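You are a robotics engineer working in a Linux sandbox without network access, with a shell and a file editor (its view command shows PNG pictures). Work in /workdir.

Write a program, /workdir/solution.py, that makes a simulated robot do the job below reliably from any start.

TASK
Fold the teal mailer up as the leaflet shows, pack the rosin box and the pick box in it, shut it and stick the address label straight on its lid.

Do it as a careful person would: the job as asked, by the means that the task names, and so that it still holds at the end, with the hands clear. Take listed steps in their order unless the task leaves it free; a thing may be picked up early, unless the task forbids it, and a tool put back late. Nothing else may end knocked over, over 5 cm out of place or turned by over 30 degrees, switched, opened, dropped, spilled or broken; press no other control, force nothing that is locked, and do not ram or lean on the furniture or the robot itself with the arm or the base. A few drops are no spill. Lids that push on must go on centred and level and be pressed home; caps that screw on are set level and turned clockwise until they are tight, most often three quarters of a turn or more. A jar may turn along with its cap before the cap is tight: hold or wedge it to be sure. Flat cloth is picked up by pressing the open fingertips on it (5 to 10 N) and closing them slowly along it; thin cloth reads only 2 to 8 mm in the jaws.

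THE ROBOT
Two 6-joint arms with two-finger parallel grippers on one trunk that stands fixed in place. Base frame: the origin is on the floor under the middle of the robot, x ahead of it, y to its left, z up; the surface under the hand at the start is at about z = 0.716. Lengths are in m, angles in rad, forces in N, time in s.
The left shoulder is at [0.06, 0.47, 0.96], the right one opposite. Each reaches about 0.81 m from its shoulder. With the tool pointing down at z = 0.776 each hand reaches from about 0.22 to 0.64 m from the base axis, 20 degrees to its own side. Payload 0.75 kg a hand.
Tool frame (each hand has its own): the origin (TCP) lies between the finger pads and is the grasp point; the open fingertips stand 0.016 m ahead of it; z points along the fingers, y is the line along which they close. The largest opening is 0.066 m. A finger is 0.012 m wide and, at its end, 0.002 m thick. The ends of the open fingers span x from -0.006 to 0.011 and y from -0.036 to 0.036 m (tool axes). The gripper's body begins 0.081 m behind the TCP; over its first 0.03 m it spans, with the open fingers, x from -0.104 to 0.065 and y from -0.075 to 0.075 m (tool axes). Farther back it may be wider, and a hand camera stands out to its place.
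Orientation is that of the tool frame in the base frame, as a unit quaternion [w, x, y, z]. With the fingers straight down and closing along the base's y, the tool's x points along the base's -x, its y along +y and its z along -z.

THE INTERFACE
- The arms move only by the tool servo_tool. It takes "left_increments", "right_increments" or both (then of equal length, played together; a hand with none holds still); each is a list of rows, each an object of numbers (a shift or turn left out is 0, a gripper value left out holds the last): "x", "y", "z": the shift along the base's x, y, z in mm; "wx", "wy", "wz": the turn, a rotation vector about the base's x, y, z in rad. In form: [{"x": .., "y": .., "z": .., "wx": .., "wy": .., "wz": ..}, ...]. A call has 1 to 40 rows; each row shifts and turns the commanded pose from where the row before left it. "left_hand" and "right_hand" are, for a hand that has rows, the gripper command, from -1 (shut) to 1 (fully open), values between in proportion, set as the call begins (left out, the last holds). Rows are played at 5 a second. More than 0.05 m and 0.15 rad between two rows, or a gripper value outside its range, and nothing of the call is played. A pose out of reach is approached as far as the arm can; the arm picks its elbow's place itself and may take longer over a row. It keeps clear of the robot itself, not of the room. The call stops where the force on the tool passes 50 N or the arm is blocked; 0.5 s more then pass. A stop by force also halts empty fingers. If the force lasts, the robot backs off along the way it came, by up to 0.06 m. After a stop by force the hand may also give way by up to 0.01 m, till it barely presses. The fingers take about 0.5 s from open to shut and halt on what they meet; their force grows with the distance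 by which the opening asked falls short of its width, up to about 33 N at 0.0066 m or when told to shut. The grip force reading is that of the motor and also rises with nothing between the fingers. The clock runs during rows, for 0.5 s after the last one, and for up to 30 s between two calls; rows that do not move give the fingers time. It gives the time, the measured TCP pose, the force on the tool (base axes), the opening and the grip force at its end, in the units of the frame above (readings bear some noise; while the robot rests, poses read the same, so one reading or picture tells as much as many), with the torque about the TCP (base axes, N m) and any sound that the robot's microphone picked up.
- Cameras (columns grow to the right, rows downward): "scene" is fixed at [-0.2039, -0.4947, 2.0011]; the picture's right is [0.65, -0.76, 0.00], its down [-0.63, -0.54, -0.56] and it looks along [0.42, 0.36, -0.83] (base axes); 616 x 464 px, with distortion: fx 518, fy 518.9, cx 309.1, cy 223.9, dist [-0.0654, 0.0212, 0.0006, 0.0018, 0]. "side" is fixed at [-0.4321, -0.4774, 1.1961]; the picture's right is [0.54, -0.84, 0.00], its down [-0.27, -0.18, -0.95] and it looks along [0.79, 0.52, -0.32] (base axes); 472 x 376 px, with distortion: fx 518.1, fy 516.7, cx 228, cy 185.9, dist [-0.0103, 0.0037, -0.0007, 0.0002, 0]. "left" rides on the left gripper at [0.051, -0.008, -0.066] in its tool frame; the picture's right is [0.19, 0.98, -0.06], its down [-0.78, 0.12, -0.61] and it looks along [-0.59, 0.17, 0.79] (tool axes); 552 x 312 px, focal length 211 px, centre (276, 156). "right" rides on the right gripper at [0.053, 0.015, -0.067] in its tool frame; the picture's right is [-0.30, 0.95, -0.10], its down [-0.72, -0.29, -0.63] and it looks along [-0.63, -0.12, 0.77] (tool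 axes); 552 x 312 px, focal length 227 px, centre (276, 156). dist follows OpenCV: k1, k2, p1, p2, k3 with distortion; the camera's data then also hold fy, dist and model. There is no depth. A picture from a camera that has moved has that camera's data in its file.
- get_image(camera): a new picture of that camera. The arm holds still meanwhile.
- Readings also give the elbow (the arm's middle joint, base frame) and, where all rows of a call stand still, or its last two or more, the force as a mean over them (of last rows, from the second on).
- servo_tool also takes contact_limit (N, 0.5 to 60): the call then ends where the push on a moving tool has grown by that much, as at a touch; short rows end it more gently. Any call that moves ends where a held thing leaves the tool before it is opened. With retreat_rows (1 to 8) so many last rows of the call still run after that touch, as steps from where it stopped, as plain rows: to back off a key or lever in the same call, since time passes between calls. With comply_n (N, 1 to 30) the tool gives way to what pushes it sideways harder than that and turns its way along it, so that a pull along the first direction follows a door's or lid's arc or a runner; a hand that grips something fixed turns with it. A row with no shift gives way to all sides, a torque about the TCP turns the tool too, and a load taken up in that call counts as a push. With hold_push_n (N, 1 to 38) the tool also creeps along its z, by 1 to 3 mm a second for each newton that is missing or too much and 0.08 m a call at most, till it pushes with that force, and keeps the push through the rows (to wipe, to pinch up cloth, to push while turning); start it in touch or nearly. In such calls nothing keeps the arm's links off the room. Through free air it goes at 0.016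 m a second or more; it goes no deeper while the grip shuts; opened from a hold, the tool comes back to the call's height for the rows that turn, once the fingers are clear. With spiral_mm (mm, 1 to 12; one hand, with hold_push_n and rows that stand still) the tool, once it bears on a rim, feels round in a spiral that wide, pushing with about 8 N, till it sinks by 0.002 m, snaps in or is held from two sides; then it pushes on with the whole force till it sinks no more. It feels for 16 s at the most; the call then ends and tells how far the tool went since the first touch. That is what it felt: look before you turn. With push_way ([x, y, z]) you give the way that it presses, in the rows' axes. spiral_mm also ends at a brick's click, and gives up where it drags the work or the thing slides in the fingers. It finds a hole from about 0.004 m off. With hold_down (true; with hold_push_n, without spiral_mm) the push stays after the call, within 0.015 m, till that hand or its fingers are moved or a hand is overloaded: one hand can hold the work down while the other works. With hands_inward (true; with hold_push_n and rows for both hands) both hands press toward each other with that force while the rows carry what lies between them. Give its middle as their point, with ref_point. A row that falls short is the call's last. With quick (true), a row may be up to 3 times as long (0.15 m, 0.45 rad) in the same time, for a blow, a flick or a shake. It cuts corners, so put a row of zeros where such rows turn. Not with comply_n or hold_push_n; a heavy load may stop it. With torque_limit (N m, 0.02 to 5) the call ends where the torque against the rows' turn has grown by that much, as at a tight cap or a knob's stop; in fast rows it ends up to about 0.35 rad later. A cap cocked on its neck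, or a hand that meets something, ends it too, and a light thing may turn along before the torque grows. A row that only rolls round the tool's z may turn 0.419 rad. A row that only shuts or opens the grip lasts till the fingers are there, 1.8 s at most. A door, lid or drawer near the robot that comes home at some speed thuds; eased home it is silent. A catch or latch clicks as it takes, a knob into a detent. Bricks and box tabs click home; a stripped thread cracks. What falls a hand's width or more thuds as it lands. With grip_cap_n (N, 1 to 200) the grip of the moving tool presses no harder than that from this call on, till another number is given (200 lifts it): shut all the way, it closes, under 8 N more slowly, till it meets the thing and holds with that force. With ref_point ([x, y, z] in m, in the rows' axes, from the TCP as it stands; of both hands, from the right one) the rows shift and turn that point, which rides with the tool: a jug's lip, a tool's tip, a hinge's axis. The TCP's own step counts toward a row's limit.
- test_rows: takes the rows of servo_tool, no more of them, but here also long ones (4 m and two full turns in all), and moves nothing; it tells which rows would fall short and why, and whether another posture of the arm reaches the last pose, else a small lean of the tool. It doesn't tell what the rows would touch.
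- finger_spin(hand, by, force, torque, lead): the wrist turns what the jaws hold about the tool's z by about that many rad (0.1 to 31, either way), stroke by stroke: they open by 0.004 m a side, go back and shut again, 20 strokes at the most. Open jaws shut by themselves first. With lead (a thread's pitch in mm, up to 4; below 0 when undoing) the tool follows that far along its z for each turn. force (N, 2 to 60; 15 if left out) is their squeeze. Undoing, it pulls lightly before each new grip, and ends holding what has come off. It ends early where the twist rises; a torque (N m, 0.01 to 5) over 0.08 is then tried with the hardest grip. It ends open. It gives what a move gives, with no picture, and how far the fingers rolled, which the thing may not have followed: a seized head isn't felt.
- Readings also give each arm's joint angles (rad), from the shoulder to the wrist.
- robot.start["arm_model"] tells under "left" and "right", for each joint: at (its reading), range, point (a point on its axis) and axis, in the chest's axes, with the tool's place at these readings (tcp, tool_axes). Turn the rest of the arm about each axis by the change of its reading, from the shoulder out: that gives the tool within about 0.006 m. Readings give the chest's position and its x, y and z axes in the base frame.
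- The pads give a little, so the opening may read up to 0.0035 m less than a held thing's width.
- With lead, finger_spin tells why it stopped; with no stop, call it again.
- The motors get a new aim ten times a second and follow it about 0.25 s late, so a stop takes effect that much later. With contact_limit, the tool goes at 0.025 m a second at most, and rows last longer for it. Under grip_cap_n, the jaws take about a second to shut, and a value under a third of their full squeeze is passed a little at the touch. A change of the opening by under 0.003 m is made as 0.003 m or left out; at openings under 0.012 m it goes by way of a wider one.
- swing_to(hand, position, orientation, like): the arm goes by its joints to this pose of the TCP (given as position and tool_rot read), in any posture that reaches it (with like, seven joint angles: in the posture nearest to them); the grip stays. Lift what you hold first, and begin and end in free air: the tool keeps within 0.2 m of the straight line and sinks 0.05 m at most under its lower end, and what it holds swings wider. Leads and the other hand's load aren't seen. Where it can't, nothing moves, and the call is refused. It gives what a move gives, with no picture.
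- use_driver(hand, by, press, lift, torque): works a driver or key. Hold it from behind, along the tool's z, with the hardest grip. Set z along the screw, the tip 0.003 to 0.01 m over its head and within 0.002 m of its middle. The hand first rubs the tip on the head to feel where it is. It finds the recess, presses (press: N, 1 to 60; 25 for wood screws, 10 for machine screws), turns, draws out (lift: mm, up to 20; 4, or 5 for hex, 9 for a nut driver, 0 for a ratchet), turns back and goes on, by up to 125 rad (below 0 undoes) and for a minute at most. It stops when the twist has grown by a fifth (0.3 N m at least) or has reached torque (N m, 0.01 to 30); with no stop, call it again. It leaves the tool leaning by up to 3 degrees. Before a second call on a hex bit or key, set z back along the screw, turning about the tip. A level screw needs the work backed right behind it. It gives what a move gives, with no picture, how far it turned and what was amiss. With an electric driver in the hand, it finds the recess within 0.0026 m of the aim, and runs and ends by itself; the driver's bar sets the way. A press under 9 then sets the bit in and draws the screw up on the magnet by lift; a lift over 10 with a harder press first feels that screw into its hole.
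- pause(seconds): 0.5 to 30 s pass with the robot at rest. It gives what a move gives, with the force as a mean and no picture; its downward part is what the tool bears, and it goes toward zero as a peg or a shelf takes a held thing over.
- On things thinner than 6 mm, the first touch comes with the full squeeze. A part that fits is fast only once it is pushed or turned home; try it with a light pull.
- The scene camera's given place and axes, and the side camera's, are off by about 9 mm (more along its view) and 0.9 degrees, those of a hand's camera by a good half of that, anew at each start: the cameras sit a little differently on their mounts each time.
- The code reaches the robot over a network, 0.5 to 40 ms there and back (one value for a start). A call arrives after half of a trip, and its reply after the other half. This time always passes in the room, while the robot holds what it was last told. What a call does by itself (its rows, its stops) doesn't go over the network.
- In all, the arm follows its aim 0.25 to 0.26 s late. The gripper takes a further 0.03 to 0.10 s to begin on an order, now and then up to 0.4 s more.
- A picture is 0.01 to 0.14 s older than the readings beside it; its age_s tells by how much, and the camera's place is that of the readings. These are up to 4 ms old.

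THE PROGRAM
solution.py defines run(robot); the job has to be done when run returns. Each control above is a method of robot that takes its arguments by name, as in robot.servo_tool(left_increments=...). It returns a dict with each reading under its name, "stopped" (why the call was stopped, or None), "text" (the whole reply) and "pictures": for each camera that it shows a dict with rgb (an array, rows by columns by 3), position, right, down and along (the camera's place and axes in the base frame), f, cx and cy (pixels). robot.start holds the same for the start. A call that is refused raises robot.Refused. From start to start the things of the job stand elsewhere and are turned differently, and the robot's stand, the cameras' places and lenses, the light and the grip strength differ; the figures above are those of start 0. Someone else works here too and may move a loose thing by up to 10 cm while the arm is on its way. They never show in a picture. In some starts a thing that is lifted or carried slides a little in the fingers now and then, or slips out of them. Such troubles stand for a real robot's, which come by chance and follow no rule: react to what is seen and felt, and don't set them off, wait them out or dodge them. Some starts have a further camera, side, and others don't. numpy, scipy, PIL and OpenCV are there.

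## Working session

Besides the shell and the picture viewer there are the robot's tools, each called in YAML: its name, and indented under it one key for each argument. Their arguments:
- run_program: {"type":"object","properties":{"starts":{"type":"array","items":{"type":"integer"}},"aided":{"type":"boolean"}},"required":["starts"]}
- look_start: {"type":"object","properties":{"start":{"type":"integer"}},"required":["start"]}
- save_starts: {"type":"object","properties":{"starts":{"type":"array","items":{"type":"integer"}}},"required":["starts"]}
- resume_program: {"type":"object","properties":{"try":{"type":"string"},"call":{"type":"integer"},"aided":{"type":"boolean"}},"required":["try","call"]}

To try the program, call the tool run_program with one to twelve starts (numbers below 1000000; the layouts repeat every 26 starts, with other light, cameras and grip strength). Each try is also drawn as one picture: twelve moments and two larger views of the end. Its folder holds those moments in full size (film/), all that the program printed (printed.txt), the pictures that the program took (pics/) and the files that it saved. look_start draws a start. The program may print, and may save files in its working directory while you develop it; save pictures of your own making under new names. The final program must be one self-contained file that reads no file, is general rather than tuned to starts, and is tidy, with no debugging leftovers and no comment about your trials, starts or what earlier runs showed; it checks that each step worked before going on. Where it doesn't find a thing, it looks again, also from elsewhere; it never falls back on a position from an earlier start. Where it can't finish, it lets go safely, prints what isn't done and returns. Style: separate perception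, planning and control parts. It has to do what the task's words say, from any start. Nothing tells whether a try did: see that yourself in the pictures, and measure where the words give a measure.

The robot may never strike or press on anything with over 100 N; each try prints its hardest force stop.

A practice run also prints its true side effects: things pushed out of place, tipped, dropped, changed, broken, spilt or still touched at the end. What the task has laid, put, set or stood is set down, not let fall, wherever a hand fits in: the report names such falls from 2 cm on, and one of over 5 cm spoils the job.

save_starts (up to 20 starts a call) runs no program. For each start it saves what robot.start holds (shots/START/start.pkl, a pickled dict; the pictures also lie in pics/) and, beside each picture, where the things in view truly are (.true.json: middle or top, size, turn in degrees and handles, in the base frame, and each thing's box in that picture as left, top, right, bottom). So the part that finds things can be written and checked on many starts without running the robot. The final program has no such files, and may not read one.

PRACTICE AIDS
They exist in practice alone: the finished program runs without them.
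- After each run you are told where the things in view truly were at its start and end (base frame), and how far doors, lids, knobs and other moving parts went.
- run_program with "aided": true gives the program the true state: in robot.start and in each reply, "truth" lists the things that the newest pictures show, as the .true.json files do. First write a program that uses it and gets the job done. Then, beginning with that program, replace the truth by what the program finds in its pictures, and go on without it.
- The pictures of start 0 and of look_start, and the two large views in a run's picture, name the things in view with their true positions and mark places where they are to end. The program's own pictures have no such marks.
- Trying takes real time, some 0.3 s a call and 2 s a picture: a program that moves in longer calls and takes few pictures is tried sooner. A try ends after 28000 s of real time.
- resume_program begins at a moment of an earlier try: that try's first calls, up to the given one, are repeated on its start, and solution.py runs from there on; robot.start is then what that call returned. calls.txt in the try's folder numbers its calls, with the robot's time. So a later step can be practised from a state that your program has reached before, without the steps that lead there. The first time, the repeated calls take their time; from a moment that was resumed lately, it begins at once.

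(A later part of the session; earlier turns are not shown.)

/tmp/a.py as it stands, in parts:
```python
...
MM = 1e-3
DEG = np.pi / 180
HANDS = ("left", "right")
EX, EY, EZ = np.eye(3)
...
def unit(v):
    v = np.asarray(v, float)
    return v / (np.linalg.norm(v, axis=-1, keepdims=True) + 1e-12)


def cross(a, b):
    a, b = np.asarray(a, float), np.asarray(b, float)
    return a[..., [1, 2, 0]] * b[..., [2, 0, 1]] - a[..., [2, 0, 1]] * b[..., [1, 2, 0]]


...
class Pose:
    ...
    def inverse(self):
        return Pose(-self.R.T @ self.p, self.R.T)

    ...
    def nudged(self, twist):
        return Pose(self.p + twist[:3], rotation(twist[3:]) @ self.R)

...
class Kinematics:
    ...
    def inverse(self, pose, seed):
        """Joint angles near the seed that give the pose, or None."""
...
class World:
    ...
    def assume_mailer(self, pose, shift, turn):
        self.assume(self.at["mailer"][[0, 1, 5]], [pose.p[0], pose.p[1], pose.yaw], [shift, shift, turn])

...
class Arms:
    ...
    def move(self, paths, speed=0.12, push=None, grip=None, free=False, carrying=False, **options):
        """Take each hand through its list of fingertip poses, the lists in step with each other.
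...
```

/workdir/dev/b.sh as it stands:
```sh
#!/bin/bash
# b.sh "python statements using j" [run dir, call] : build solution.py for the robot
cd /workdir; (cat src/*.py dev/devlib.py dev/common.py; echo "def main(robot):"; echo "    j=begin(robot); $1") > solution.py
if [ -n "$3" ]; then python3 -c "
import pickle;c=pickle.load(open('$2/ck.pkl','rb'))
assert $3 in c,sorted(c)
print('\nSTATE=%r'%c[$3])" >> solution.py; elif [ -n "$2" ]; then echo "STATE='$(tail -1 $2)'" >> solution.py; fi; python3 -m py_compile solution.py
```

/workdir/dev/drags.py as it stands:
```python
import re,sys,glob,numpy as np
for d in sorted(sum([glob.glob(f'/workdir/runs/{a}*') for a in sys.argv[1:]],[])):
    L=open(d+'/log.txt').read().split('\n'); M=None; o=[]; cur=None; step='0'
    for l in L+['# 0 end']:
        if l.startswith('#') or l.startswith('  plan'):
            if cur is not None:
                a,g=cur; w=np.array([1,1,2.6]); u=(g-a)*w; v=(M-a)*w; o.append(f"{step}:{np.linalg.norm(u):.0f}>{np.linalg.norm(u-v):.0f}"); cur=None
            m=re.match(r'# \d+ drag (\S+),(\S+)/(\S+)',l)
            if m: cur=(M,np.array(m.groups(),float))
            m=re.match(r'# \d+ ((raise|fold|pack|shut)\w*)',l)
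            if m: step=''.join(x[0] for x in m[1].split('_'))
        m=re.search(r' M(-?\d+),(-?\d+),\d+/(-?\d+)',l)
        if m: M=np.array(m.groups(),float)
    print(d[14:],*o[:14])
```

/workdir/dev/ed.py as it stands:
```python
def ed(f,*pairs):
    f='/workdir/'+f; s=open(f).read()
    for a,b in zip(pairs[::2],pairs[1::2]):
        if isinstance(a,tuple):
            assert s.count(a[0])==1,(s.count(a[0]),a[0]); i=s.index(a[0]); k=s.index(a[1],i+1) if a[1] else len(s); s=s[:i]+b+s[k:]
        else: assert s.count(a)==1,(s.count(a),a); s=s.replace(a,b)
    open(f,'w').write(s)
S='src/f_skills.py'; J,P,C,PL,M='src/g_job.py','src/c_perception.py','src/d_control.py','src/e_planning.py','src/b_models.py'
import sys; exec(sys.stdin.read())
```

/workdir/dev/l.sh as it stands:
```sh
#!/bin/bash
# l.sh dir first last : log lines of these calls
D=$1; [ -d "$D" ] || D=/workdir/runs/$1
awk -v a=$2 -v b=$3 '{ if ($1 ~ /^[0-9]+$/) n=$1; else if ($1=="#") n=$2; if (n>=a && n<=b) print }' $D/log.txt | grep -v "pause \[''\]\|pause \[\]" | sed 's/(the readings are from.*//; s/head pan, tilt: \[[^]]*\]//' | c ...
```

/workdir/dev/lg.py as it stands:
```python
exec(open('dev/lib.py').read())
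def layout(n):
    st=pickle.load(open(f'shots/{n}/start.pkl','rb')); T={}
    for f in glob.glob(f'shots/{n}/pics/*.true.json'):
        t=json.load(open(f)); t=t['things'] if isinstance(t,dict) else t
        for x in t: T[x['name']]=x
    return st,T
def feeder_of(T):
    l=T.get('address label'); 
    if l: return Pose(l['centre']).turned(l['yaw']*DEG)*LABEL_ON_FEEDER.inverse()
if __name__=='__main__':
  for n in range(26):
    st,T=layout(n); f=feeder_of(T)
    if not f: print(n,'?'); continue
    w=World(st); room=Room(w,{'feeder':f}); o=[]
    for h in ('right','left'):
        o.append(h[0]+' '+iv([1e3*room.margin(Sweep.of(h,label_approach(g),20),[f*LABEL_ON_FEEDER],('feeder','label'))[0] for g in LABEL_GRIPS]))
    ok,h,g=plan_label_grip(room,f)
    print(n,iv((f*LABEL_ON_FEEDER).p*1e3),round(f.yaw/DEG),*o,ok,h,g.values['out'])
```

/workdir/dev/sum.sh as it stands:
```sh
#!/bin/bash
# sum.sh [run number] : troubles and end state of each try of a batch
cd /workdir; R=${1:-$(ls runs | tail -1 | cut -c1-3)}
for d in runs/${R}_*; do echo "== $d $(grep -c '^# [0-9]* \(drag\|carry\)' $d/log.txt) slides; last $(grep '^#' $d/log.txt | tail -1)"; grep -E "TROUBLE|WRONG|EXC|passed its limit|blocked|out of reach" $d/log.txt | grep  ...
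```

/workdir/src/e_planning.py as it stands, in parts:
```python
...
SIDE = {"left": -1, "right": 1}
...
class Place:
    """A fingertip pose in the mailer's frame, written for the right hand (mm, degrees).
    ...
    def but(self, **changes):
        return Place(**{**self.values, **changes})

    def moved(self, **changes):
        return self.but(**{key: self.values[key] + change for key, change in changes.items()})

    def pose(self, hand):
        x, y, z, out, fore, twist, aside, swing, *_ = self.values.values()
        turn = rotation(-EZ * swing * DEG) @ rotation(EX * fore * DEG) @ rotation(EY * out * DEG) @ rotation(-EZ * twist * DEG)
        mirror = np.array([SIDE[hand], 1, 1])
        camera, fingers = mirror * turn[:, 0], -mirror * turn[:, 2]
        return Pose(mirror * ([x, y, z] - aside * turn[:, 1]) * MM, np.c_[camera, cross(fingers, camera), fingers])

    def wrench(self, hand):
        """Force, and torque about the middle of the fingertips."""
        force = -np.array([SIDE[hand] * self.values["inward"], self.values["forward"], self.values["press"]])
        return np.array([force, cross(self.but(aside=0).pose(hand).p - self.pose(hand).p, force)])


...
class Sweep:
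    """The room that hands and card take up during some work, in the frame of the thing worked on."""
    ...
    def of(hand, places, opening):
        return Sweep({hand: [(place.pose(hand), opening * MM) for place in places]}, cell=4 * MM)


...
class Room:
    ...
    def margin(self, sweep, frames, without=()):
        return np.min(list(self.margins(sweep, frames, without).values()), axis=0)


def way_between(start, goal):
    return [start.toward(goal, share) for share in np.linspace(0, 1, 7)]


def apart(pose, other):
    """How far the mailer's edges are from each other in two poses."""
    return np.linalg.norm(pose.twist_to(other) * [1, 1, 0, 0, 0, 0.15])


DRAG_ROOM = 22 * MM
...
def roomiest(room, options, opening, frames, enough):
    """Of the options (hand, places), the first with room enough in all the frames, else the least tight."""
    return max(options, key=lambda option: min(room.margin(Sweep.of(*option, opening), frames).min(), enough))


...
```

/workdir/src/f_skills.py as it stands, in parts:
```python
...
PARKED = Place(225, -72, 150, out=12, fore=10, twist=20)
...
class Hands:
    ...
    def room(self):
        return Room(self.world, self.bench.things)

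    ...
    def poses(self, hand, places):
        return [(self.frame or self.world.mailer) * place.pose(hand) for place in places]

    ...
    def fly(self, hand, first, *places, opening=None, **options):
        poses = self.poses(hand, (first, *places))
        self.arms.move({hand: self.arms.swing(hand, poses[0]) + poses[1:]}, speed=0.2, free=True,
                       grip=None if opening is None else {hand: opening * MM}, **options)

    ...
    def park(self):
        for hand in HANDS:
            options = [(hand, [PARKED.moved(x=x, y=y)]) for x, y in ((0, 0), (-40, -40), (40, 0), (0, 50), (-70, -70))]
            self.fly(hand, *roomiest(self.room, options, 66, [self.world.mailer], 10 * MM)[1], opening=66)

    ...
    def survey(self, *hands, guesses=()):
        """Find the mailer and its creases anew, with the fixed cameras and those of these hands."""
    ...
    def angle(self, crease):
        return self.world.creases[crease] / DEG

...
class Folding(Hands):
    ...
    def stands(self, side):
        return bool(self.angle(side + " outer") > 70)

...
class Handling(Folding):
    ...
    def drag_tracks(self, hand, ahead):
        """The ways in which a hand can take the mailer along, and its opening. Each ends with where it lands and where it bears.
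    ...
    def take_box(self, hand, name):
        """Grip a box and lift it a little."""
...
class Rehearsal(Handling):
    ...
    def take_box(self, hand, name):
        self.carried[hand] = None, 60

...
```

run_program:
  starts: [101,52,62,54]
  aided: true

```text
start 101: the program ran to its end; ended at 350 s after 185 calls; force stops 0; side effects: none; picture: runs/100_start101/film.png
truly, at the start (base frame, m): teal mailer middle [0.343, 0.006, 0.727], turned -114.0 degrees; rosin box middle [0.415, 0.316, 0.736], turned -117.0 degrees; teal mailer inside top [0.346, 0.005, 0.728], turned -114.0 degrees; pick box middle [0.513, 0.281, 0.735], turned 27.0 degrees; address label middle [0.234, -0.259, 0.801], turned -119.0 degrees; teal mailer right outer wall middle [0.292, -0.108, 0.727], turned to -0.0 degrees (shut 90.0, open 0.0); teal mailer right back ear middle [0.373, -0.132, 0.727], turned to 0.0 degrees (shut 90.0, open 0.0); teal mailer left inner wall middle [0.421, 0.184, 0.727], turned to 0.0 degrees (shut 90.0, open 0.0); teal mailer right wall top middle [0.278, -0.14, 0.727], turned to 0.0 degrees (shut 90.0, open 0.0); teal mailer left wall top middle [0.407, 0.153, 0.727], turned to 0.0 degrees (shut 90.0, open 0.0); teal mailer right inner wall middle [0.264, -0.171, 0.727], turned to 0.0 degrees (shut 90.0, open 0.0); teal mailer back wall middle [0.421, -0.028, 0.727], turned to -0.0 degrees (shut 90.0, open 0.0); teal mailer left outer wall middle [0.393, 0.121, 0.727], turned to -0.0 degrees (shut 90.0, open 0.0); teal mailer right front ear middle [0.22, -0.064, 0.727], turned to -0.0 degrees (shut 90.0, open 0.0); teal mailer right lid wing middle [0.455, -0.158, 0.727], turned to 0.0 degrees (shut 90.0, open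 0.0); label feeder middle [0.27, -0.279, 0.763], turned -119.0 degrees
truly, at the end (base frame, m): teal mailer middle [0.392, 0.018, 0.727], turned -97.0 degrees; rosin box middle [0.418, 0.374, 0.736], turned -117.0 degrees; teal mailer inside top [0.396, 0.017, 0.728], turned -97.0 degrees; pick box middle [0.558, 0.342, 0.735], turned 24.0 degrees; address label middle [0.234, -0.259, 0.801], turned -119.0 degrees; label feeder middle [0.27, -0.279, 0.763], turned -119.0 degrees; teal mailer right inner wall middle [0.37, -0.175, 0.727], turned to -0.1 degrees (shut 90.0, open 0.0); teal mailer left inner wall middle [0.415, 0.21, 0.727], turned to -0.2 degrees (shut 90.0, open 0.0); teal mailer right wall top middle [0.374, -0.141, 0.727], turned to -0.1 degrees (shut 90.0, open 0.0); teal mailer left wall top middle [0.411, 0.176, 0.727], turned to -0.2 degrees (shut 90.0, open 0.0); teal mailer left front ear middle [0.322, 0.141, 0.727], turned to 0.0 degrees (shut 90.0, open 0.0); teal mailer right front ear middle [0.296, -0.085, 0.727], turned to 0.0 degrees (shut 90.0, open 0.0); teal mailer right outer wall middle [0.378, -0.106, 0.727], turned to 0.3 degrees (shut 90.0, open 0.0); teal mailer left outer wall middle [0.407, 0.142, 0.727], turned to 0.2 degrees (shut 90.0, open 0.0); teal mailer right back ear middle [0.454, -0.104, 0.749], turned to 12.0 degrees (shut 90.0, open 0.0); teal mailer left back ear middle [0.483, 0.122, 0.745], turned to 0.0 degrees (shut 90.0, open 0.0)
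truly, parts that move: teal mailer right outer wall turns from 90 (shut) to 0 (open) degrees: -0 at the start, -0 to 0.3 on the way, 0.3 at the end; teal mailer right back ear turns from 90 (shut) to 0 (open) degrees: 0 at the start, 0 to 27.7 on the way, 12 at the end; teal mailer left inner wall turns from 90 (shut) to 0 (open) degrees: 0 at the start, -0.3 to 0 on the way, -0.2 at the end; teal mailer right wall top turns from 90 (shut) to 0 (open) degrees: 0 at the start, -0.1 to 0.1 on the way, -0.1 at the end; teal mailer left wall top turns from 90 (shut) to 0 (open) degrees: 0 at the start, -0.3 to 0 on the way, -0.2 at the end; teal mailer right inner wall turns from 90 (shut) to 0 (open) degrees: 0 at the start, -0.1 to 0 on the way, -0.1 at the end; teal mailer back wall turns from 90 (shut) to 0 (open) degrees: -0 at the start, -0 to 86.9 on the way, 41.7 at the end; teal mailer left outer wall turns from 90 (shut) to 0 (open) degrees: -0 at the start, -0 to 0.3 on the way, 0.2 at the end

start 52: the program ran to its end; ended at 333 s after 191 calls; force stops 0; side effects: none; picture: runs/100_start52/film.png
truly, at the start (base frame, m): teal mailer middle [0.327, -0.073, 0.718], turned -140.0 degrees; rosin box middle [0.395, 0.195, 0.727], turned -141.0 degrees; teal mailer inside top [0.33, -0.076, 0.719], turned -140.0 degrees; pick box middle [0.488, 0.203, 0.726], turned -116.0 degrees; address label middle [0.288, -0.418, 0.791], turned -102.0 degrees; teal mailer right lid wing middle [0.354, -0.271, 0.718], turned to 0.0 degrees (shut 90.0, open 0.0); teal mailer lid middle [0.435, -0.204, 0.718], turned to -0.0 degrees (shut 90.0, open 0.0); teal mailer left front ear middle [0.361, 0.064, 0.718], turned to -0.0 degrees (shut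 90.0, open 0.0); teal mailer tuck flap middle [0.486, -0.265, 0.718], turned to -0.0 degrees (shut 90.0, open 0.0); teal mailer right back ear middle [0.293, -0.21, 0.718], turned to 0.0 degrees (shut 90.0, open 0.0); teal mailer back wall middle [0.382, -0.139, 0.718], turned to -0.0 degrees (shut 90.0, open 0.0); teal mailer left inner wall middle [0.477, 0.051, 0.718], turned to 0.0 degrees (shut 90.0, open 0.0); label feeder middle [0.328, -0.427, 0.754], turned -102.0 degrees; teal mailer left wall top middle [0.45, 0.029, 0.718], turned to 0.0 degrees (shut 90.0, open 0.0); teal mailer left outer wall middle [0.424, 0.007, 0.718], turned to -0.0 degrees (shut 90.0, open 0.0); teal mailer left lid wing middle [0.516, -0.137, 0.718], turned to 0.0 degrees (shut 90.0, open 0.0)
truly, at the end (base frame, m): teal mailer middle [0.327, -0.073, 0.718], turned -140.0 degrees; rosin box middle [0.347, 0.365, 0.727], turned -141.0 degrees; teal mailer inside top [0.33, -0.076, 0.719], turned -140.0 degrees; pick box middle [0.472, 0.366, 0.726], turned -116.0 degrees; address label middle [0.288, -0.418, 0.791], turned -102.0 degrees; teal mailer left inner wall middle [0.477, 0.051, 0.718], turned to 0.0 degrees (shut 90.0, open 0.0); teal mailer right inner wall middle [0.177, -0.197, 0.718], turned to 0.0 degrees (shut 90.0, open 0.0); teal mailer left wall top middle [0.45, 0.029, 0.718], turned to 0.0 degrees (shut 90.0, open 0.0); teal mailer right wall top middle [0.204, -0.175, 0.718], turned to 0.0 degrees (shut 90.0, open 0.0); teal mailer right front ear middle [0.186, -0.081, 0.718], turned to -0.0 degrees (shut 90.0, open 0.0); teal mailer left front ear middle [0.361, 0.064, 0.718], turned to -0.0 degrees (shut 90.0, open 0.0); teal mailer right outer wall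 middle [0.231, -0.153, 0.718], turned to -0.0 degrees (shut 90.0, open 0.0); teal mailer left outer wall middle [0.424, 0.007, 0.718], turned to -0.0 degrees (shut 90.0, open 0.0); teal mailer left back ear middle [0.468, -0.065, 0.718], turned to 0.0 degrees (shut 90.0, open 0.0); teal mailer right back ear middle [0.293, -0.21, 0.718], turned to 0.0 degrees (shut 90.0, open 0.0); teal mailer front wall middle [0.273, -0.007, 0.718], turned to 0.0 degrees (shut 90.0, open 0.0)
truly, parts that move: teal mailer right lid wing turns from 90 (shut) to 0 (open) degrees: 0 at the start, 0 to 0 on the way, 0 at the end; teal mailer lid turns from 90 (shut) to 0 (open) degrees: -0 at the start, -0 to -0 on the way, -0 at the end; teal mailer left front ear turns from 90 (shut) to 0 (open) degrees: -0 at the start, -0 to -0 on the way, -0 at the end; teal mailer tuck flap turns from 90 (shut) to 0 (open) degrees: -0 at the start, -0 to -0 on the way, -0 at the end; teal mailer right back ear turns from 90 (shut) to 0 (open) degrees: 0 at the start, 0 to 0 on the way, 0 at the end; teal mailer back wall turns from 90 (shut) to 0 (open) degrees: -0 at the start, -0 to -0 on the way, -0 at the end; teal mailer left inner wall turns from 90 (shut) to 0 (open) degrees: 0 at the start, 0 to 0 on the way, 0 at the end; teal mailer left wall top turns from 90 (shut) to 0 (open) degrees: 0 at the start, 0 to 0 on the way, 0 at the end
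Trying again to raise the back wall: the left hand cannot reach where it has to go.
Trying again to raise the back wall: the left hand cannot reach where it has to go.
Trying again to raise the back wall: the left hand cannot reach where it has to go.
Trying again to raise the back wall: the left hand cannot reach where it has to go.

start 62: the program ran to its end; ended at 403 s after 206 calls; force stops 5, the hardest at 64 N; side effects: none; picture: runs/100_start62/film.png
truly, at the start (base frame, m): teal mailer middle [0.298, 0.086, 0.724], turned -125.0 degrees; rosin box middle [0.242, 0.283, 0.734], turned -93.0 degrees; teal mailer inside top [0.301, 0.084, 0.726], turned -125.0 degrees; pick box middle [0.332, 0.329, 0.734], turned -100.0 degrees; address label middle [0.336, -0.336, 0.798], turned -102.0 degrees; mailer leaflet middle [0.557, 0.493, 0.856], turned -95.0 degrees; teal mailer right back ear middle [0.3, -0.055, 0.724], turned to 0.0 degrees (shut 90.0, open 0.0); teal mailer right lid wing middle [0.375, -0.098, 0.724], turned to 0.0 degrees (shut 90.0, open 0.0); teal mailer back wall middle [0.368, 0.036, 0.724], turned to -0.0 degrees (shut 90.0, open 0.0); teal mailer lid middle [0.436, -0.012, 0.724], turned to -0.0 degrees (shut 90.0, open 0.0); teal mailer left inner wall middle [0.411, 0.244, 0.724], turned to 0.0 degrees (shut 90.0, open 0.0); teal mailer right outer wall middle [0.225, -0.016, 0.724], turned to -0.0 degrees (shut 90.0, open 0.0); teal mailer left wall top middle [0.391, 0.216, 0.724], turned to 0.0 degrees (shut 90.0, open 0.0); teal mailer right wall top middle [0.205, -0.044, 0.724], turned to 0.0 degrees (shut 90.0, open 0.0); teal mailer tuck flap middle [0.501, -0.059, 0.724], turned to -0.0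 degrees (shut 90.0, open 0.0); teal mailer right inner wall middle [0.185, -0.072, 0.724], turned to 0.0 degrees (shut 90.0, open 0.0)
truly, at the end (base frame, m): teal mailer middle [0.297, 0.083, 0.725], turned -127.0 degrees; rosin box middle [0.268, 0.41, 0.734], turned -134.0 degrees; teal mailer inside top [0.3, 0.081, 0.726], turned -127.0 degrees; pick box middle [0.33, 0.361, 0.734], turned -100.0 degrees; address label middle [0.336, -0.336, 0.798], turned -102.0 degrees; teal mailer left back ear middle [0.432, 0.125, 0.725], turned to 0.0 degrees (shut 90.0, open 0.0); teal mailer left lid wing middle [0.496, 0.067, 0.725], turned to 0.0 degrees (shut 90.0, open 0.0); teal mailer right lid wing middle [0.371, -0.102, 0.725], turned to -0.0 degrees (shut 90.0, open 0.0); teal mailer right back ear middle [0.297, -0.058, 0.725], turned to 0.0 degrees (shut 90.0, open 0.0); teal mailer back wall middle [0.366, 0.032, 0.725], turned to -0.0 degrees (shut 90.0, open 0.0); teal mailer lid middle [0.433, -0.018, 0.725], turned to -0.0 degrees (shut 90.0, open 0.0); teal mailer left outer wall middle [0.371, 0.184, 0.725], turned to 0.0 degrees (shut 90.0, open 0.0); teal mailer right outer wall middle [0.223, -0.017, 0.725], turned to 0.0 degrees (shut 90.0, open 0.0); teal mailer left wall top middle [0.392, 0.212, 0.725], turned to -0.0 degrees (shut 90.0, open 0.0); teal mailer right wall top middle [0.202, -0.045, 0.725], turned to -0.0 degrees (shut 90.0, open 0.0); teal mailer right inner wall middle [0.181, -0.073, 0.725], turned to -0.0 degrees (shut 90.0, open 0.0)
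truly, parts that move: teal mailer right back ear turns from 90 (shut) to 0 (open) degrees: 0 at the start, 0 to 0 on the way, 0 at the end; teal mailer right lid wing turns from 90 (shut) to 0 (open) degrees: 0 at the start, 0 to 0 on the way, -0 at the end; teal mailer back wall turns from 90 (shut) to 0 (open) degrees: -0 at the start, -0 to -0 on the way, -0 at the end; teal mailer lid turns from 90 (shut) to 0 (open) degrees: -0 at the start, -0 to -0 on the way, -0 at the end; teal mailer left inner wall turns from 90 (shut) to 0 (open) degrees: 0 at the start, 0 to 0 on the way, -0 at the end; teal mailer right outer wall turns from 90 (shut) to 0 (open) degrees: -0 at the start, -0 to -0 on the way, 0 at the end; teal mailer left wall top turns from 90 (shut) to 0 (open) degrees: 0 at the start, 0 to 0 on the way, -0 at the end; teal mailer right wall top turns from 90 (shut) to 0 (open) degrees: 0 at the start, 0 to 0 on the way, -0 at the end
Trying again to raise the back wall: a move was cut short.
Trying again to raise the back wall: a move was cut short.
Trying again to raise the back wall: a move was cut short.
Trying again to raise the back wall: a move was cut short.

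start 54: the program ran to its end; ended at 343 s after 192 calls; force stops 0; side effects: none; picture: runs/100_start54/film.png
truly, at the start (base frame, m): teal mailer middle [0.346, -0.091, 0.73], turned -128.0 degrees; rosin box middle [0.319, 0.278, 0.74], turned -120.0 degrees; teal mailer inside top [0.349, -0.093, 0.732], turned -128.0 degrees; pick box middle [0.414, 0.218, 0.738], turned -131.0 degrees; address label middle [0.234, -0.382, 0.804], turned -88.0 degrees; teal mailer back wall middle [0.414, -0.144, 0.73], turned to -0.0 degrees (shut 90.0, open 0.0); teal mailer right back ear middle [0.342, -0.232, 0.73], turned to 0.0 degrees (shut 90.0, open 0.0); teal mailer lid middle [0.48, -0.195, 0.73], turned to -0.0 degrees (shut 90.0, open 0.0); teal mailer right outer wall middle [0.269, -0.19, 0.73], turned to -0.0 degrees (shut 90.0, open 0.0); teal mailer right lid wing middle [0.415, -0.278, 0.73], turned to 0.0 degrees (shut 90.0, open 0.0); teal mailer right wall top middle [0.248, -0.217, 0.73], turned to 0.0 degrees (shut 90.0, open 0.0); teal mailer left back ear middle [0.482, -0.053, 0.73], turned to 0.0 degrees (shut 90.0, open 0.0); teal mailer front wall middle [0.279, -0.039, 0.73], turned to 0.0 degrees (shut 90.0, open 0.0); teal mailer right inner wall middle [0.227, -0.244, 0.73], turned to 0.0 degrees (shut 90.0, open 0.0); teal mailer right front ear middle [0.21, -0.129, 0.73], turned to -0.0 degrees (shut 90.0, open 0.0); teal mailer left lid wing middle [0.544, -0.112, 0.73], turned to 0.0 degrees (shut 90.0, open 0.0)
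truly, at the end (base frame, m): teal mailer middle [0.346, -0.091, 0.73], turned -128.0 degrees; rosin box middle [0.279, 0.379, 0.74], turned -119.0 degrees; teal mailer inside top [0.349, -0.093, 0.732], turned -128.0 degrees; pick box middle [0.476, 0.391, 0.738], turned -131.0 degrees; address label middle [0.234, -0.382, 0.804], turned -88.0 degrees; teal mailer right inner wall middle [0.227, -0.244, 0.73], turned to 0.0 degrees (shut 90.0, open 0.0); teal mailer left inner wall middle [0.465, 0.062, 0.73], turned to 0.0 degrees (shut 90.0, open 0.0); teal mailer right wall top middle [0.248, -0.217, 0.73], turned to 0.0 degrees (shut 90.0, open 0.0); teal mailer left wall top middle [0.444, 0.035, 0.73], turned to 0.0 degrees (shut 90.0, open 0.0); teal mailer right front ear middle [0.21, -0.129, 0.73], turned to -0.0 degrees (shut 90.0, open 0.0); teal mailer left front ear middle [0.35, 0.05, 0.73], turned to -0.0 degrees (shut 90.0, open 0.0); teal mailer right outer wall middle [0.269, -0.19, 0.73], turned to -0.0 degrees (shut 90.0, open 0.0); teal mailer left outer wall middle [0.423, 0.008, 0.73], turned to -0.0 degrees (shut 90.0, open 0.0); label feeder middle [0.274, -0.38, 0.766], turned -88.0 degrees; teal mailer right back ear middle [0.342, -0.232, 0.73], turned to 0.0 degrees (shut 90.0, open 0.0); teal mailer left back ear middle [0.482, -0.053, 0.73], turned to 0.0 degrees (shut 90.0, open 0.0)
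truly, parts that move: teal mailer back wall turns from 90 (shut) to 0 (open) degrees: -0 at the start, -0 to -0 on the way, -0 at the end; teal mailer right back ear turns from 90 (shut) to 0 (open) degrees: 0 at the start, 0 to 0 on the way, 0 at the end; teal mailer lid turns from 90 (shut) to 0 (open) degrees: -0 at the start, -0 to -0 on the way, -0 at the end; teal mailer right outer wall turns from 90 (shut) to 0 (open) degrees: -0 at the start, -0 to -0 on the way, -0 at the end; teal mailer right lid wing turns from 90 (shut) to 0 (open) degrees: 0 at the start, 0 to 0 on the way, 0 at the end; teal mailer right wall top turns from 90 (shut) to 0 (open) degrees: 0 at the start, 0 to 0 on the way, 0 at the end; teal mailer left back ear turns from 90 (shut) to 0 (open) degrees: 0 at the start, 0 to 0 on the way, 0 at the end; teal mailer front wall turns from 90 (shut) to 0 (open) degrees: 0 at the start, 0 to 0 on the way, 0 at the end
Trying again to raise the back wall: the left hand cannot reach where it has to go.
Trying again to raise the back wall: the left hand cannot reach where it has to go.
Trying again to raise the back wall: the left hand cannot reach where it has to go.
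Trying again to raise the back wall: the left hand cannot reach where it has to go.
```

```bash
cd /workdir && dev/sum.sh; python3 dev/drags.py 100
```

```text
== runs/100_start101 5 slides; last # 175 drag 397,22/-96
== runs/100_start52 5 slides; last # 191 drag 416,-28/-95
TROUBLE 87 the left hand cannot reach where it has to go < swing drag
TROUBLE 113 the left hand cannot reach where it has to go < swing drag
TROUBLE 139 the left hand cannot reach where it has to go < swing drag
TROUBLE 165 the left hand cannot reach where it has to go < swing drag
TROUBLE 191 the left hand cannot reach where it has to go < swing drag
EXC Trouble('the left hand cannot reach where it has to go') X>steps>do_next_step>make_room>g>drag>fly>swing
== runs/100_start54 5 slides; last # 192 drag 355,-60/-82
TROUBLE 87 the left hand cannot reach where it has to go < swing drag
TROUBLE 114 the left hand cannot reach where it has to go < swing drag
TROUBLE 140 the left hand cannot reach where it has to go < swing drag
TROUBLE 166 the left hand cannot reach where it has to go < swing drag
TROUBLE 192 the left hand cannot reach where it has to go < swing drag
EXC Trouble('the left hand cannot reach where it has to go') X>steps>do_next_step>make_room>g>drag>fly>swing
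== runs/100_start62 5 slides; last # 203 drag 395,52/-94
90 L -117,124,-1 e68,-19,0 R 127,128,-1 e125,-131,1 w0.7  stopped in row 7 (right hand): the force on the tool passed its limit at 59 N 
TROUBLE 90 a move was cut short < drag make_room
119 L -120,125,-1 e67,-16,0 R 124,128,-1 e125,-130,1  stopped in row 7 (right hand): the force on the tool passed its limit at 61 N 
TROUBLE 119 a move was cut short < drag make_room
148 L -116,123,-1 e71,-18,0 R 126,127,-1 e127,-131,1  stopped in row 7 (right hand): the force on the tool passed its limit at 59 N 
TROUBLE 148 a move was cut short < drag make_room
177 L -117,123,-1 e72,-17,0 R 124,129,0 e128,-129,1  stopped in row 7 (right hand): the force on the tool passed its limit at 64 N 
TROUBLE 177 a move was cut short < drag make_room
100_start101 0:78>25 rbw:31>4 rbw:34>4 rbw:37>7 rbw:17>7
100_start52 0:154>154 0:154>154 0:154>154 0:154>154 0:154>154
100_start54 0:124>124 0:124>124 0:124>124 0:124>124 0:124>124
100_start62 0:130>130 0:132>132 0:132>132 0:134>134 0:134>134
```

```bash
cd /workdir; CUT=150 dev/l.sh 100_start62 86 91; CUT=150 dev/l.sh 100_start101 91 97;  CUT=150 dev/l.sh 100_start101 145 180 | grep " L .* R "
```

```text
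86 L -244,-211,80 |
87 L -244,-212,125 |
# 87 drag 395,54/-94
88 L -128,127,14 w0.0 |
89 R 131,125,10 e3,-2,-2 w0.0 |
90 L -117,124,-1 e68,-19,0 R 127,128,-1 e125,-131,1 w0.7 | stopped in row 7 (right hand): the force on the tool passed its limit at 59 N 
TROUBLE 90 a move was cut short < drag make_room
# 90 recover
91 L -117,122,80 e-1,-2,-4 w22.0 | M298,85,725/-126
91 L -363,-82,126 |
# 91 drag 400,40/-98
92 L -128,126,11 e0,-1,-2 w0.0 |
93 R 129,127,13 w0.0 |
   tight left j5 1.09 slack 0.04
   tight left j5 1.09 slack 0.04
94 L -187,127,0 e2,-1,1 R 23,187,-2 | M392,19,727/-94
95 L -129,127,99 R 128,128,100 |
96 L -225,-71,151 w65.9 |
97 R 224,-71,150 w65.9 |
  see 1173/1268 err 0,5/0.4
148 L -229,12,-1 e-3,-1,1 R 189,11,-2 | M367,39,727/-95
149 L -219,43,99 R 217,43,98 | M369,38,727/-95
158 L -205,-43,-1 e-1,-5,0 R 209,20,-2 | M395,38,727/-87
159 L -218,-43,99 R 217,-42,99 | M397,38,727/-87
168 L -185,3,-2 e-4,2,0 R 243,-5,-2 e2,-1,0 | M399,7,727/-99
169 L -218,-42,99 R 218,44,98 | M400,7,727/-99
178 L -219,20,0 R 199,36,-1 e2,1,0 | M392,17,727/-97
179 L -218,43,98 R 218,43,98 | M392,18,727/-97
```

```bash
cd /workdir && python3 dev/ed.py <<'E'
ed(S,("    def drag_tracks(self, hand, ahead):","    def take_box(self, hand, name):"),'''    def drag_tracks(self, hand, ahead, by_edge):
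        """The tracks and openings with which a hand can take the mailer along; a track ends with where it lands and where it bears.

        The hand presses on flat card. By the edge, or if its side is up, it pushes astride the corner that trails.
        """
        if self.stands(hand):
            corners = ([Place(95, -5, z, out=out, twist=33, aside=30, inward=2) for z, out in ((22, 45), (34, 33))] if ahead > 0 else
                       [Place(82, 31, z, out=out, swing=-25, inward=2) for z, out in ((44, 64), (54, 58))])
            return [([corner.moved(x=70, y=-10 * ahead, z=60), corner.moved(x=10, y=-10 * ahead), corner, corner], 60) for corner in corners]
        corners, entry = [Place(208, -34 * ahead, -1.5, twist=twist * ahead, press=2, inward=1) for twist in (45, -135) if by_edge], {"x": 210}
        if self.angle(hand + " outer") + self.angle(hand + " inner") > 15:
            corners, spots = [], [(80, -20, -90)]
        elif self.angle("back") < 10:
            entry, spots = {}, [(x, y, twist) for x, y in ((135, 0), (135, 35), (190, 0), (190, 35), (112, 85), (100, 165))
                                for twist in (90, 130, -90)]
        else:
            spots = [(145, -18, -90), *[(195, -25, twist) for twist in (-90, 90, 130, -130)], (205, 5, 90), (205, 5, 130)]
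            spots += [(165, 30, twist) for twist in (90, 130) if self.angle("back") < 50]
        spots = [Place(x, y, 1.5, twist=twist, fore=fore, press=6) for fore in (0, 15) for x, y, twist in spots]
        return ([([*[corner.moved(x=9, y=-9 * ahead, z=z) for z in (100, 14, 0)], corner], 50) for corner in corners] +
                [([spot.but(z=130, **entry), spot.but(z=85), spot.but(z=12), spot, spot], 0) for spot in spots])

    def drag(self, goal):
        """Slide the mailer over the table with both hands. If it does not follow well, the next slide is done the other way."""
        stations, tracks, paths, pushes = way_between(self.world.mailer, goal), {}, {}, {}
        by_edge, self.by_edge = self.by_edge, False
        for hand in HANDS:
            shift = (stations[0].inverse() * goal)(SIDE[hand] * (0 if self.stands(hand) else 50 * MM) * EX)
            options = self.drag_tracks(hand, 1 if shift[1] > -3 * MM else -1, by_edge)
            (*tracks[hand], spot), opening = roomiest(self.room, hand, options, stations, DRAG_ROOM)
            upright = [station * spot.pose(hand) for station in stations]
            way, lean = unit(upright[-1].p - upright[0].p), 5 * DEG if spot.values["z"] > 0 else 0
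            paths[hand] = [pose.nudged(np.r_[0, 0, 0, cross(EZ, way) * lean]) for pose in self.poses(hand, tracks[hand][-1:] * 2) + upright]
            pull = 0.3 + 0.5 * spot.values["press"]
            bearing = [(spot.wrench(hand) @ station.R.T).ravel() for station in stations]
            pushes[hand] = [np.zeros(6), bearing[0], *(bearing + np.r_[pull * way, 0, 0, 0])]
            self.fly(hand, *tracks[hand][:-1], opening=opening)
        self.arms.move(paths, speed=0.06, push=pushes)
        self.world.assume_mailer(goal, 6 * MM, 0.04)
        self.arms.move({hand: paths[hand][-1:] + self.poses(hand, track[::-1]) for hand, track in tracks.items()})
        self.park()
        self.survey(*HANDS)
        self.by_edge = by_edge != (apart(self.world.mailer, goal) > max(0.55 * apart(stations[0], goal), 15 * MM))

''',
'''        self.fingers_slip = False   # whether the table has turned out to grip the card better than the fingertips do
''','''        self.by_edge = False   # whether the blank is to be pushed by its edges, because fingertips slip on it
''',
'''            options = [(hand, [PARKED.moved(x=x, y=y)]) for x, y in ((0, 0), (-40, -40), (40, 0), (0, 50), (-70, -70))]
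            self.fly(hand, *roomiest(self.room, options, 66, [self.world.mailer], 10 * MM)[1], opening=66)
''','''            options = [([PARKED.moved(x=x, y=y)], 66) for x, y in ((0, 0), (-40, -40), (40, 0), (0, 50), (-70, -70))]
            self.fly(hand, *roomiest(self.room, hand, options, [self.world.mailer], 10 * MM)[0], opening=66)
''',
'''        tracks, opening = self.drag_tracks(hand, 1)
        return [Sweep.of(hand, track[-1:], opening) for track in tracks]
''','''        return [Sweep.of(hand, track[-1:], opening) for track, opening in self.drag_tracks(hand, 1, False)]
''')
ed(PL,("def roomiest(","BOX_GRIP = "),'''def roomiest(room, hand, options, frames, enough):
    """Of a hand's options (places, opening), the first with room enough in all the frames, else the least tight."""
    return max(options, key=lambda option: min(room.margin(Sweep.of(hand, *option), frames).min(), enough))


''')
E
python3 dev/plans.py 6; python3 -m pyflakes <(cat src/*.py) 2>&1 | head; dev/b.sh "j.work()"
```

```text
6  [325,-100/-82 d68,68] L [370,-120/-90 d50,51] R R R L [370,0/-90 d40,59] R L R R L R R [355,0/-82 d46,37] L L R R L 0.4+4.8s
python3.13: No module named pyflakes
```

run_program:
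  starts: [101,54,32,55,57,66,72,97,56,61]
  aided: true

```text
start 101: the program ran to its end; ended at 1446 s after 688 calls; force stops 0; side effects: none; picture: runs/101_start101/film.png
truly, at the start (base frame, m): teal mailer middle [0.343, 0.006, 0.727], turned -114.0 degrees; rosin box middle [0.415, 0.316, 0.736], turned -117.0 degrees; teal mailer inside top [0.346, 0.005, 0.728], turned -114.0 degrees; pick box middle [0.513, 0.281, 0.735], turned 27.0 degrees; address label middle [0.234, -0.259, 0.801], turned -119.0 degrees; teal mailer right outer wall middle [0.292, -0.108, 0.727], turned to -0.0 degrees (shut 90.0, open 0.0); teal mailer right back ear middle [0.373, -0.132, 0.727], turned to 0.0 degrees (shut 90.0, open 0.0); teal mailer left inner wall middle [0.421, 0.184, 0.727], turned to 0.0 degrees (shut 90.0, open 0.0); teal mailer right wall top middle [0.278, -0.14, 0.727], turned to 0.0 degrees (shut 90.0, open 0.0); teal mailer left wall top middle [0.407, 0.153, 0.727], turned to 0.0 degrees (shut 90.0, open 0.0); teal mailer right inner wall middle [0.264, -0.171, 0.727], turned to 0.0 degrees (shut 90.0, open 0.0); teal mailer back wall middle [0.421, -0.028, 0.727], turned to -0.0 degrees (shut 90.0, open 0.0); teal mailer left outer wall middle [0.393, 0.121, 0.727], turned to -0.0 degrees (shut 90.0, open 0.0); teal mailer right front ear middle [0.22, -0.064, 0.727], turned to -0.0 degrees (shut 90.0, open 0.0); teal mailer right lid wing middle [0.455, -0.158, 0.727], turned to 0.0 degrees (shut 90.0, open 0.0); label feeder middle [0.27, -0.279, 0.763], turned -119.0 degrees
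truly, at the end (base frame, m): address label middle [0.399, 0.0, 0.79], turned -92.0 degrees; label feeder middle [0.269, -0.279, 0.763], turned -119.0 degrees; teal mailer right wall top middle [0.392, -0.071, 0.79], turned to 93.3 degrees (shut 90.0, open 0.0); teal mailer left wall top middle [0.4, 0.109, 0.79], turned to 93.2 degrees (shut 90.0, open 0.0); teal mailer right outer wall middle [0.392, -0.075, 0.759], turned to 89.6 degrees (shut 90.0, open 0.0); teal mailer left outer wall middle [0.4, 0.112, 0.759], turned to 89.6 degrees (shut 90.0, open 0.0); teal mailer right inner wall middle [0.393, -0.067, 0.759], turned to 86.1 degrees (shut 90.0, open 0.0); teal mailer right lid wing middle [0.394, -0.062, 0.765], turned to 92.0 degrees (shut 90.0, open 0.0); teal mailer left inner wall middle [0.4, 0.105, 0.759], turned to 86.1 degrees (shut 90.0, open 0.0); teal mailer left lid wing middle [0.401, 0.1, 0.765], turned to 92.6 degrees (shut 90.0, open 0.0); teal mailer lid middle [0.397, 0.019, 0.788], turned to 91.5 degrees (shut 90.0, open 0.0); teal mailer front wall middle [0.342, 0.021, 0.758], turned to 89.4 degrees (shut 90.0, open 0.0); mailer leaflet middle [0.747, 0.341, 0.858], turned -98.0 degrees
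truly, parts that move: teal mailer right outer wall turns from 90 (shut) to 0 (open) degrees: -0 at the start, -0.1 to 90.5 on the way, 89.6 at the end; teal mailer right back ear turns from 90 (shut) to 0 (open) degrees: 0 at the start, -31.2 to 165.6 on the way, 89.5 at the end; teal mailer left inner wall turns from 90 (shut) to 0 (open) degrees: 0 at the start, -0.1 to 110.8 on the way, 86.1 at the end; teal mailer right wall top turns from 90 (shut) to 0 (open) degrees: 0 at the start, -1 to 98.2 on the way, 93.3 at the end; teal mailer left wall top turns from 90 (shut) to 0 (open) degrees: 0 at the start, -0.4 to 97.8 on the way, 93.2 at the end; teal mailer right inner wall turns from 90 (shut) to 0 (open) degrees: 0 at the start, 0 to 110.6 on the way, 86.1 at the end; teal mailer back wall turns from 90 (shut) to 0 (open) degrees: -0 at the start, -0 to 149.2 on the way, 91 at the end; teal mailer left outer wall turns from 90 (shut) to 0 (open) degrees: -0 at the start, -0.5 to 90.4 on the way, 89.6 at the end

start 54: the program ran to its end; ended at 1250 s after 591 calls; force stops 0; side effects: none; picture: runs/101_start54/film.png
truly, at the start (base frame, m): teal mailer middle [0.346, -0.091, 0.73], turned -128.0 degrees; rosin box middle [0.319, 0.278, 0.74], turned -120.0 degrees; teal mailer inside top [0.349, -0.093, 0.732], turned -128.0 degrees; pick box middle [0.414, 0.218, 0.738], turned -131.0 degrees; address label middle [0.234, -0.382, 0.804], turned -88.0 degrees; teal mailer back wall middle [0.414, -0.144, 0.73], turned to -0.0 degrees (shut 90.0, open 0.0); teal mailer right back ear middle [0.342, -0.232, 0.73], turned to 0.0 degrees (shut 90.0, open 0.0); teal mailer lid middle [0.48, -0.195, 0.73], turned to -0.0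 degrees (shut 90.0, open 0.0); teal mailer right outer wall middle [0.269, -0.19, 0.73], turned to -0.0 degrees (shut 90.0, open 0.0); teal mailer right lid wing middle [0.415, -0.278, 0.73], turned to 0.0 degrees (shut 90.0, open 0.0); teal mailer right wall top middle [0.248, -0.217, 0.73], turned to 0.0 degrees (shut 90.0, open 0.0); teal mailer left back ear middle [0.482, -0.053, 0.73], turned to 0.0 degrees (shut 90.0, open 0.0); teal mailer front wall middle [0.279, -0.039, 0.73], turned to 0.0 degrees (shut 90.0, open 0.0); teal mailer right inner wall middle [0.227, -0.244, 0.73], turned to 0.0 degrees (shut 90.0, open 0.0); teal mailer right front ear middle [0.21, -0.129, 0.73], turned to -0.0 degrees (shut 90.0, open 0.0); teal mailer left lid wing middle [0.544, -0.112, 0.73], turned to 0.0 degrees (shut 90.0, open 0.0)
truly, at the end (base frame, m): address label middle [0.405, 0.008, 0.793], turned -88.0 degrees; teal mailer left wall top middle [0.402, 0.115, 0.793], turned to 93.1 degrees (shut 90.0, open 0.0); teal mailer right wall top middle [0.407, -0.065, 0.793], turned to 93.2 degrees (shut 90.0, open 0.0); teal mailer left outer wall middle [0.402, 0.118, 0.762], turned to 89.6 degrees (shut 90.0, open 0.0); teal mailer right outer wall middle [0.408, -0.069, 0.762], turned to 89.6 degrees (shut 90.0, open 0.0); teal mailer left inner wall middle [0.402, 0.111, 0.762], turned to 86.2 degrees (shut 90.0, open 0.0); teal mailer right inner wall middle [0.407, -0.062, 0.762], turned to 86.2 degrees (shut 90.0, open 0.0); teal mailer right lid wing middle [0.408, -0.057, 0.768], turned to 91.5 degrees (shut 90.0, open 0.0); teal mailer left lid wing middle [0.404, 0.105, 0.768], turned to 94.1 degrees (shut 90.0, open 0.0); label feeder middle [0.306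, -0.381, 0.766], turned -74.0 degrees; teal mailer lid middle [0.405, 0.025, 0.791], turned to 91.5 degrees (shut 90.0, open 0.0); teal mailer front wall middle [0.35, 0.023, 0.761], turned to 89.4 degrees (shut 90.0, open 0.0); teal mailer back wall middle [0.458, 0.026, 0.762], turned to 91.0 degrees (shut 90.0, open 0.0); mailer leaflet middle [0.652, 0.288, 0.861], turned -115.0 degrees
truly, parts that move: teal mailer back wall turns from 90 (shut) to 0 (open) degrees: -0 at the start, -0 to 143 on the way, 91 at the end; teal mailer right back ear turns from 90 (shut) to 0 (open) degrees: 0 at the start, -31.7 to 172 on the way, 89.5 at the end; teal mailer lid turns from 90 (shut) to 0 (open) degrees: -0 at the start, -4 to 91.5 on the way, 91.5 at the end; teal mailer right outer wall turns from 90 (shut) to 0 (open) degrees: -0 at the start, -0.1 to 90.4 on the way, 89.6 at the end; teal mailer right lid wing turns from 90 (shut) to 0 (open) degrees: 0 at the start, 0 to 165.2 on the way, 91.5 at the end; teal mailer right wall top turns from 90 (shut) to 0 (open) degrees: 0 at the start, -0.1 to 98.3 on the way, 93.2 at the end; teal mailer left back ear turns from 90 (shut) to 0 (open) degrees: 0 at the start, -34.6 to 166.8 on the way, 89.5 at the end; teal mailer front wall turns from 90 (shut) to 0 (open) degrees: 0 at the start, 0 to 149.9 on the way, 89.4 at the end

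start 32: the program ran to its end; ended at 1229 s after 624 calls; force stops 0; side effects: kit mailer right side is still touched; picture: runs/101_start32/film.png
truly, at the start (base frame, m): teal mailer middle [0.29, -0.133, 0.719], turned -85.0 degrees; rosin box middle [0.231, 0.133, 0.729], turned -71.0 degrees; teal mailer inside top [0.294, -0.132, 0.721], turned -85.0 degrees; pick box middle [0.398, 0.095, 0.728], turned -173.0 degrees; address label middle [0.273, -0.479, 0.793], turned -59.0 degrees; teal mailer left back ear middle [0.364, -0.012, 0.719], turned to 0.0 degrees (shut 90.0, open 0.0); teal mailer left wall top middle [0.276, 0.027, 0.719], turned to 0.0 degrees (shut 90.0, open 0.0); teal mailer left inner wall middle [0.273, 0.061, 0.719], turned to 0.0 degrees (shut 90.0, open 0.0); teal mailer left outer wall middle [0.279, -0.008, 0.719], turned to -0.0 degrees (shut 90.0, open 0.0); teal mailer left lid wing middle [0.45, -0.013, 0.719], turned to 0.0 degrees (shut 90.0, open 0.0); teal mailer left front ear middle [0.196, -0.027, 0.719], turned to -0.0 degrees (shut 90.0, open 0.0); teal mailer back wall middle [0.375, -0.125, 0.719], turned to -0.0 degrees (shut 90.0, open 0.0); label feeder middle [0.308, -0.459, 0.755], turned -59.0 degrees; teal mailer lid middle [0.459, -0.118, 0.719], turned to -0.0 degrees (shut 90.0, open 0.0); teal mailer front wall middle [0.205, -0.14, 0.719], turned to 0.0 degrees (shut 90.0, open 0.0); teal mailer tuck flap middle [0.539, -0.11, 0.719], turned to -0.0 degrees (shut 90.0, open 0.0)
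truly, at the end (base frame, m): teal mailer middle [0.359, 0.0, 0.719], turned -90.0 degrees; rosin box middle [0.249, 0.409, 0.729], turned -73.0 degrees; teal mailer inside top [0.363, 0.0, 0.721], turned -90.0 degrees; pick box middle [0.38, 0.35, 0.728], turned -174.0 degrees; address label middle [0.273, -0.479, 0.793], turned -59.0 degrees; teal mailer right wall top middle [0.358, -0.16, 0.719], turned to 1.1 degrees (shut 90.0, open 0.0); teal mailer right outer wall middle [0.358, -0.125, 0.719], turned to -0.1 degrees (shut 90.0, open 0.0); teal mailer right inner wall middle [0.358, -0.194, 0.72], turned to 0.0 degrees (shut 90.0, open 0.0); teal mailer left front ear middle [0.296, 0.112, 0.749], turned to -25.5 degrees (shut 90.0, open 0.0); teal mailer right back ear middle [0.422, -0.113, 0.748], turned to -15.4 degrees (shut 90.0, open 0.0); teal mailer right front ear middle [0.295, -0.111, 0.749], turned to -25.5 degrees (shut 90.0, open 0.0); teal mailer left outer wall middle [0.359, 0.125, 0.719], turned to 0.0 degrees (shut 90.0, open 0.0); teal mailer left wall top middle [0.36, 0.16, 0.719], turned to 0.7 degrees (shut 90.0, open 0.0); teal mailer right lid wing middle [0.424, -0.106, 0.834], turned to -0.8 degrees (shut 90.0, open 0.0); teal mailer left inner wall middle [0.36, 0.194, 0.72], turned to -0.1 degrees (shut 90.0, open 0.0); teal mailer front wall middle [0.306, 0.0, 0.75], turned to 91.6 degrees (shut 90.0, open 0.0)
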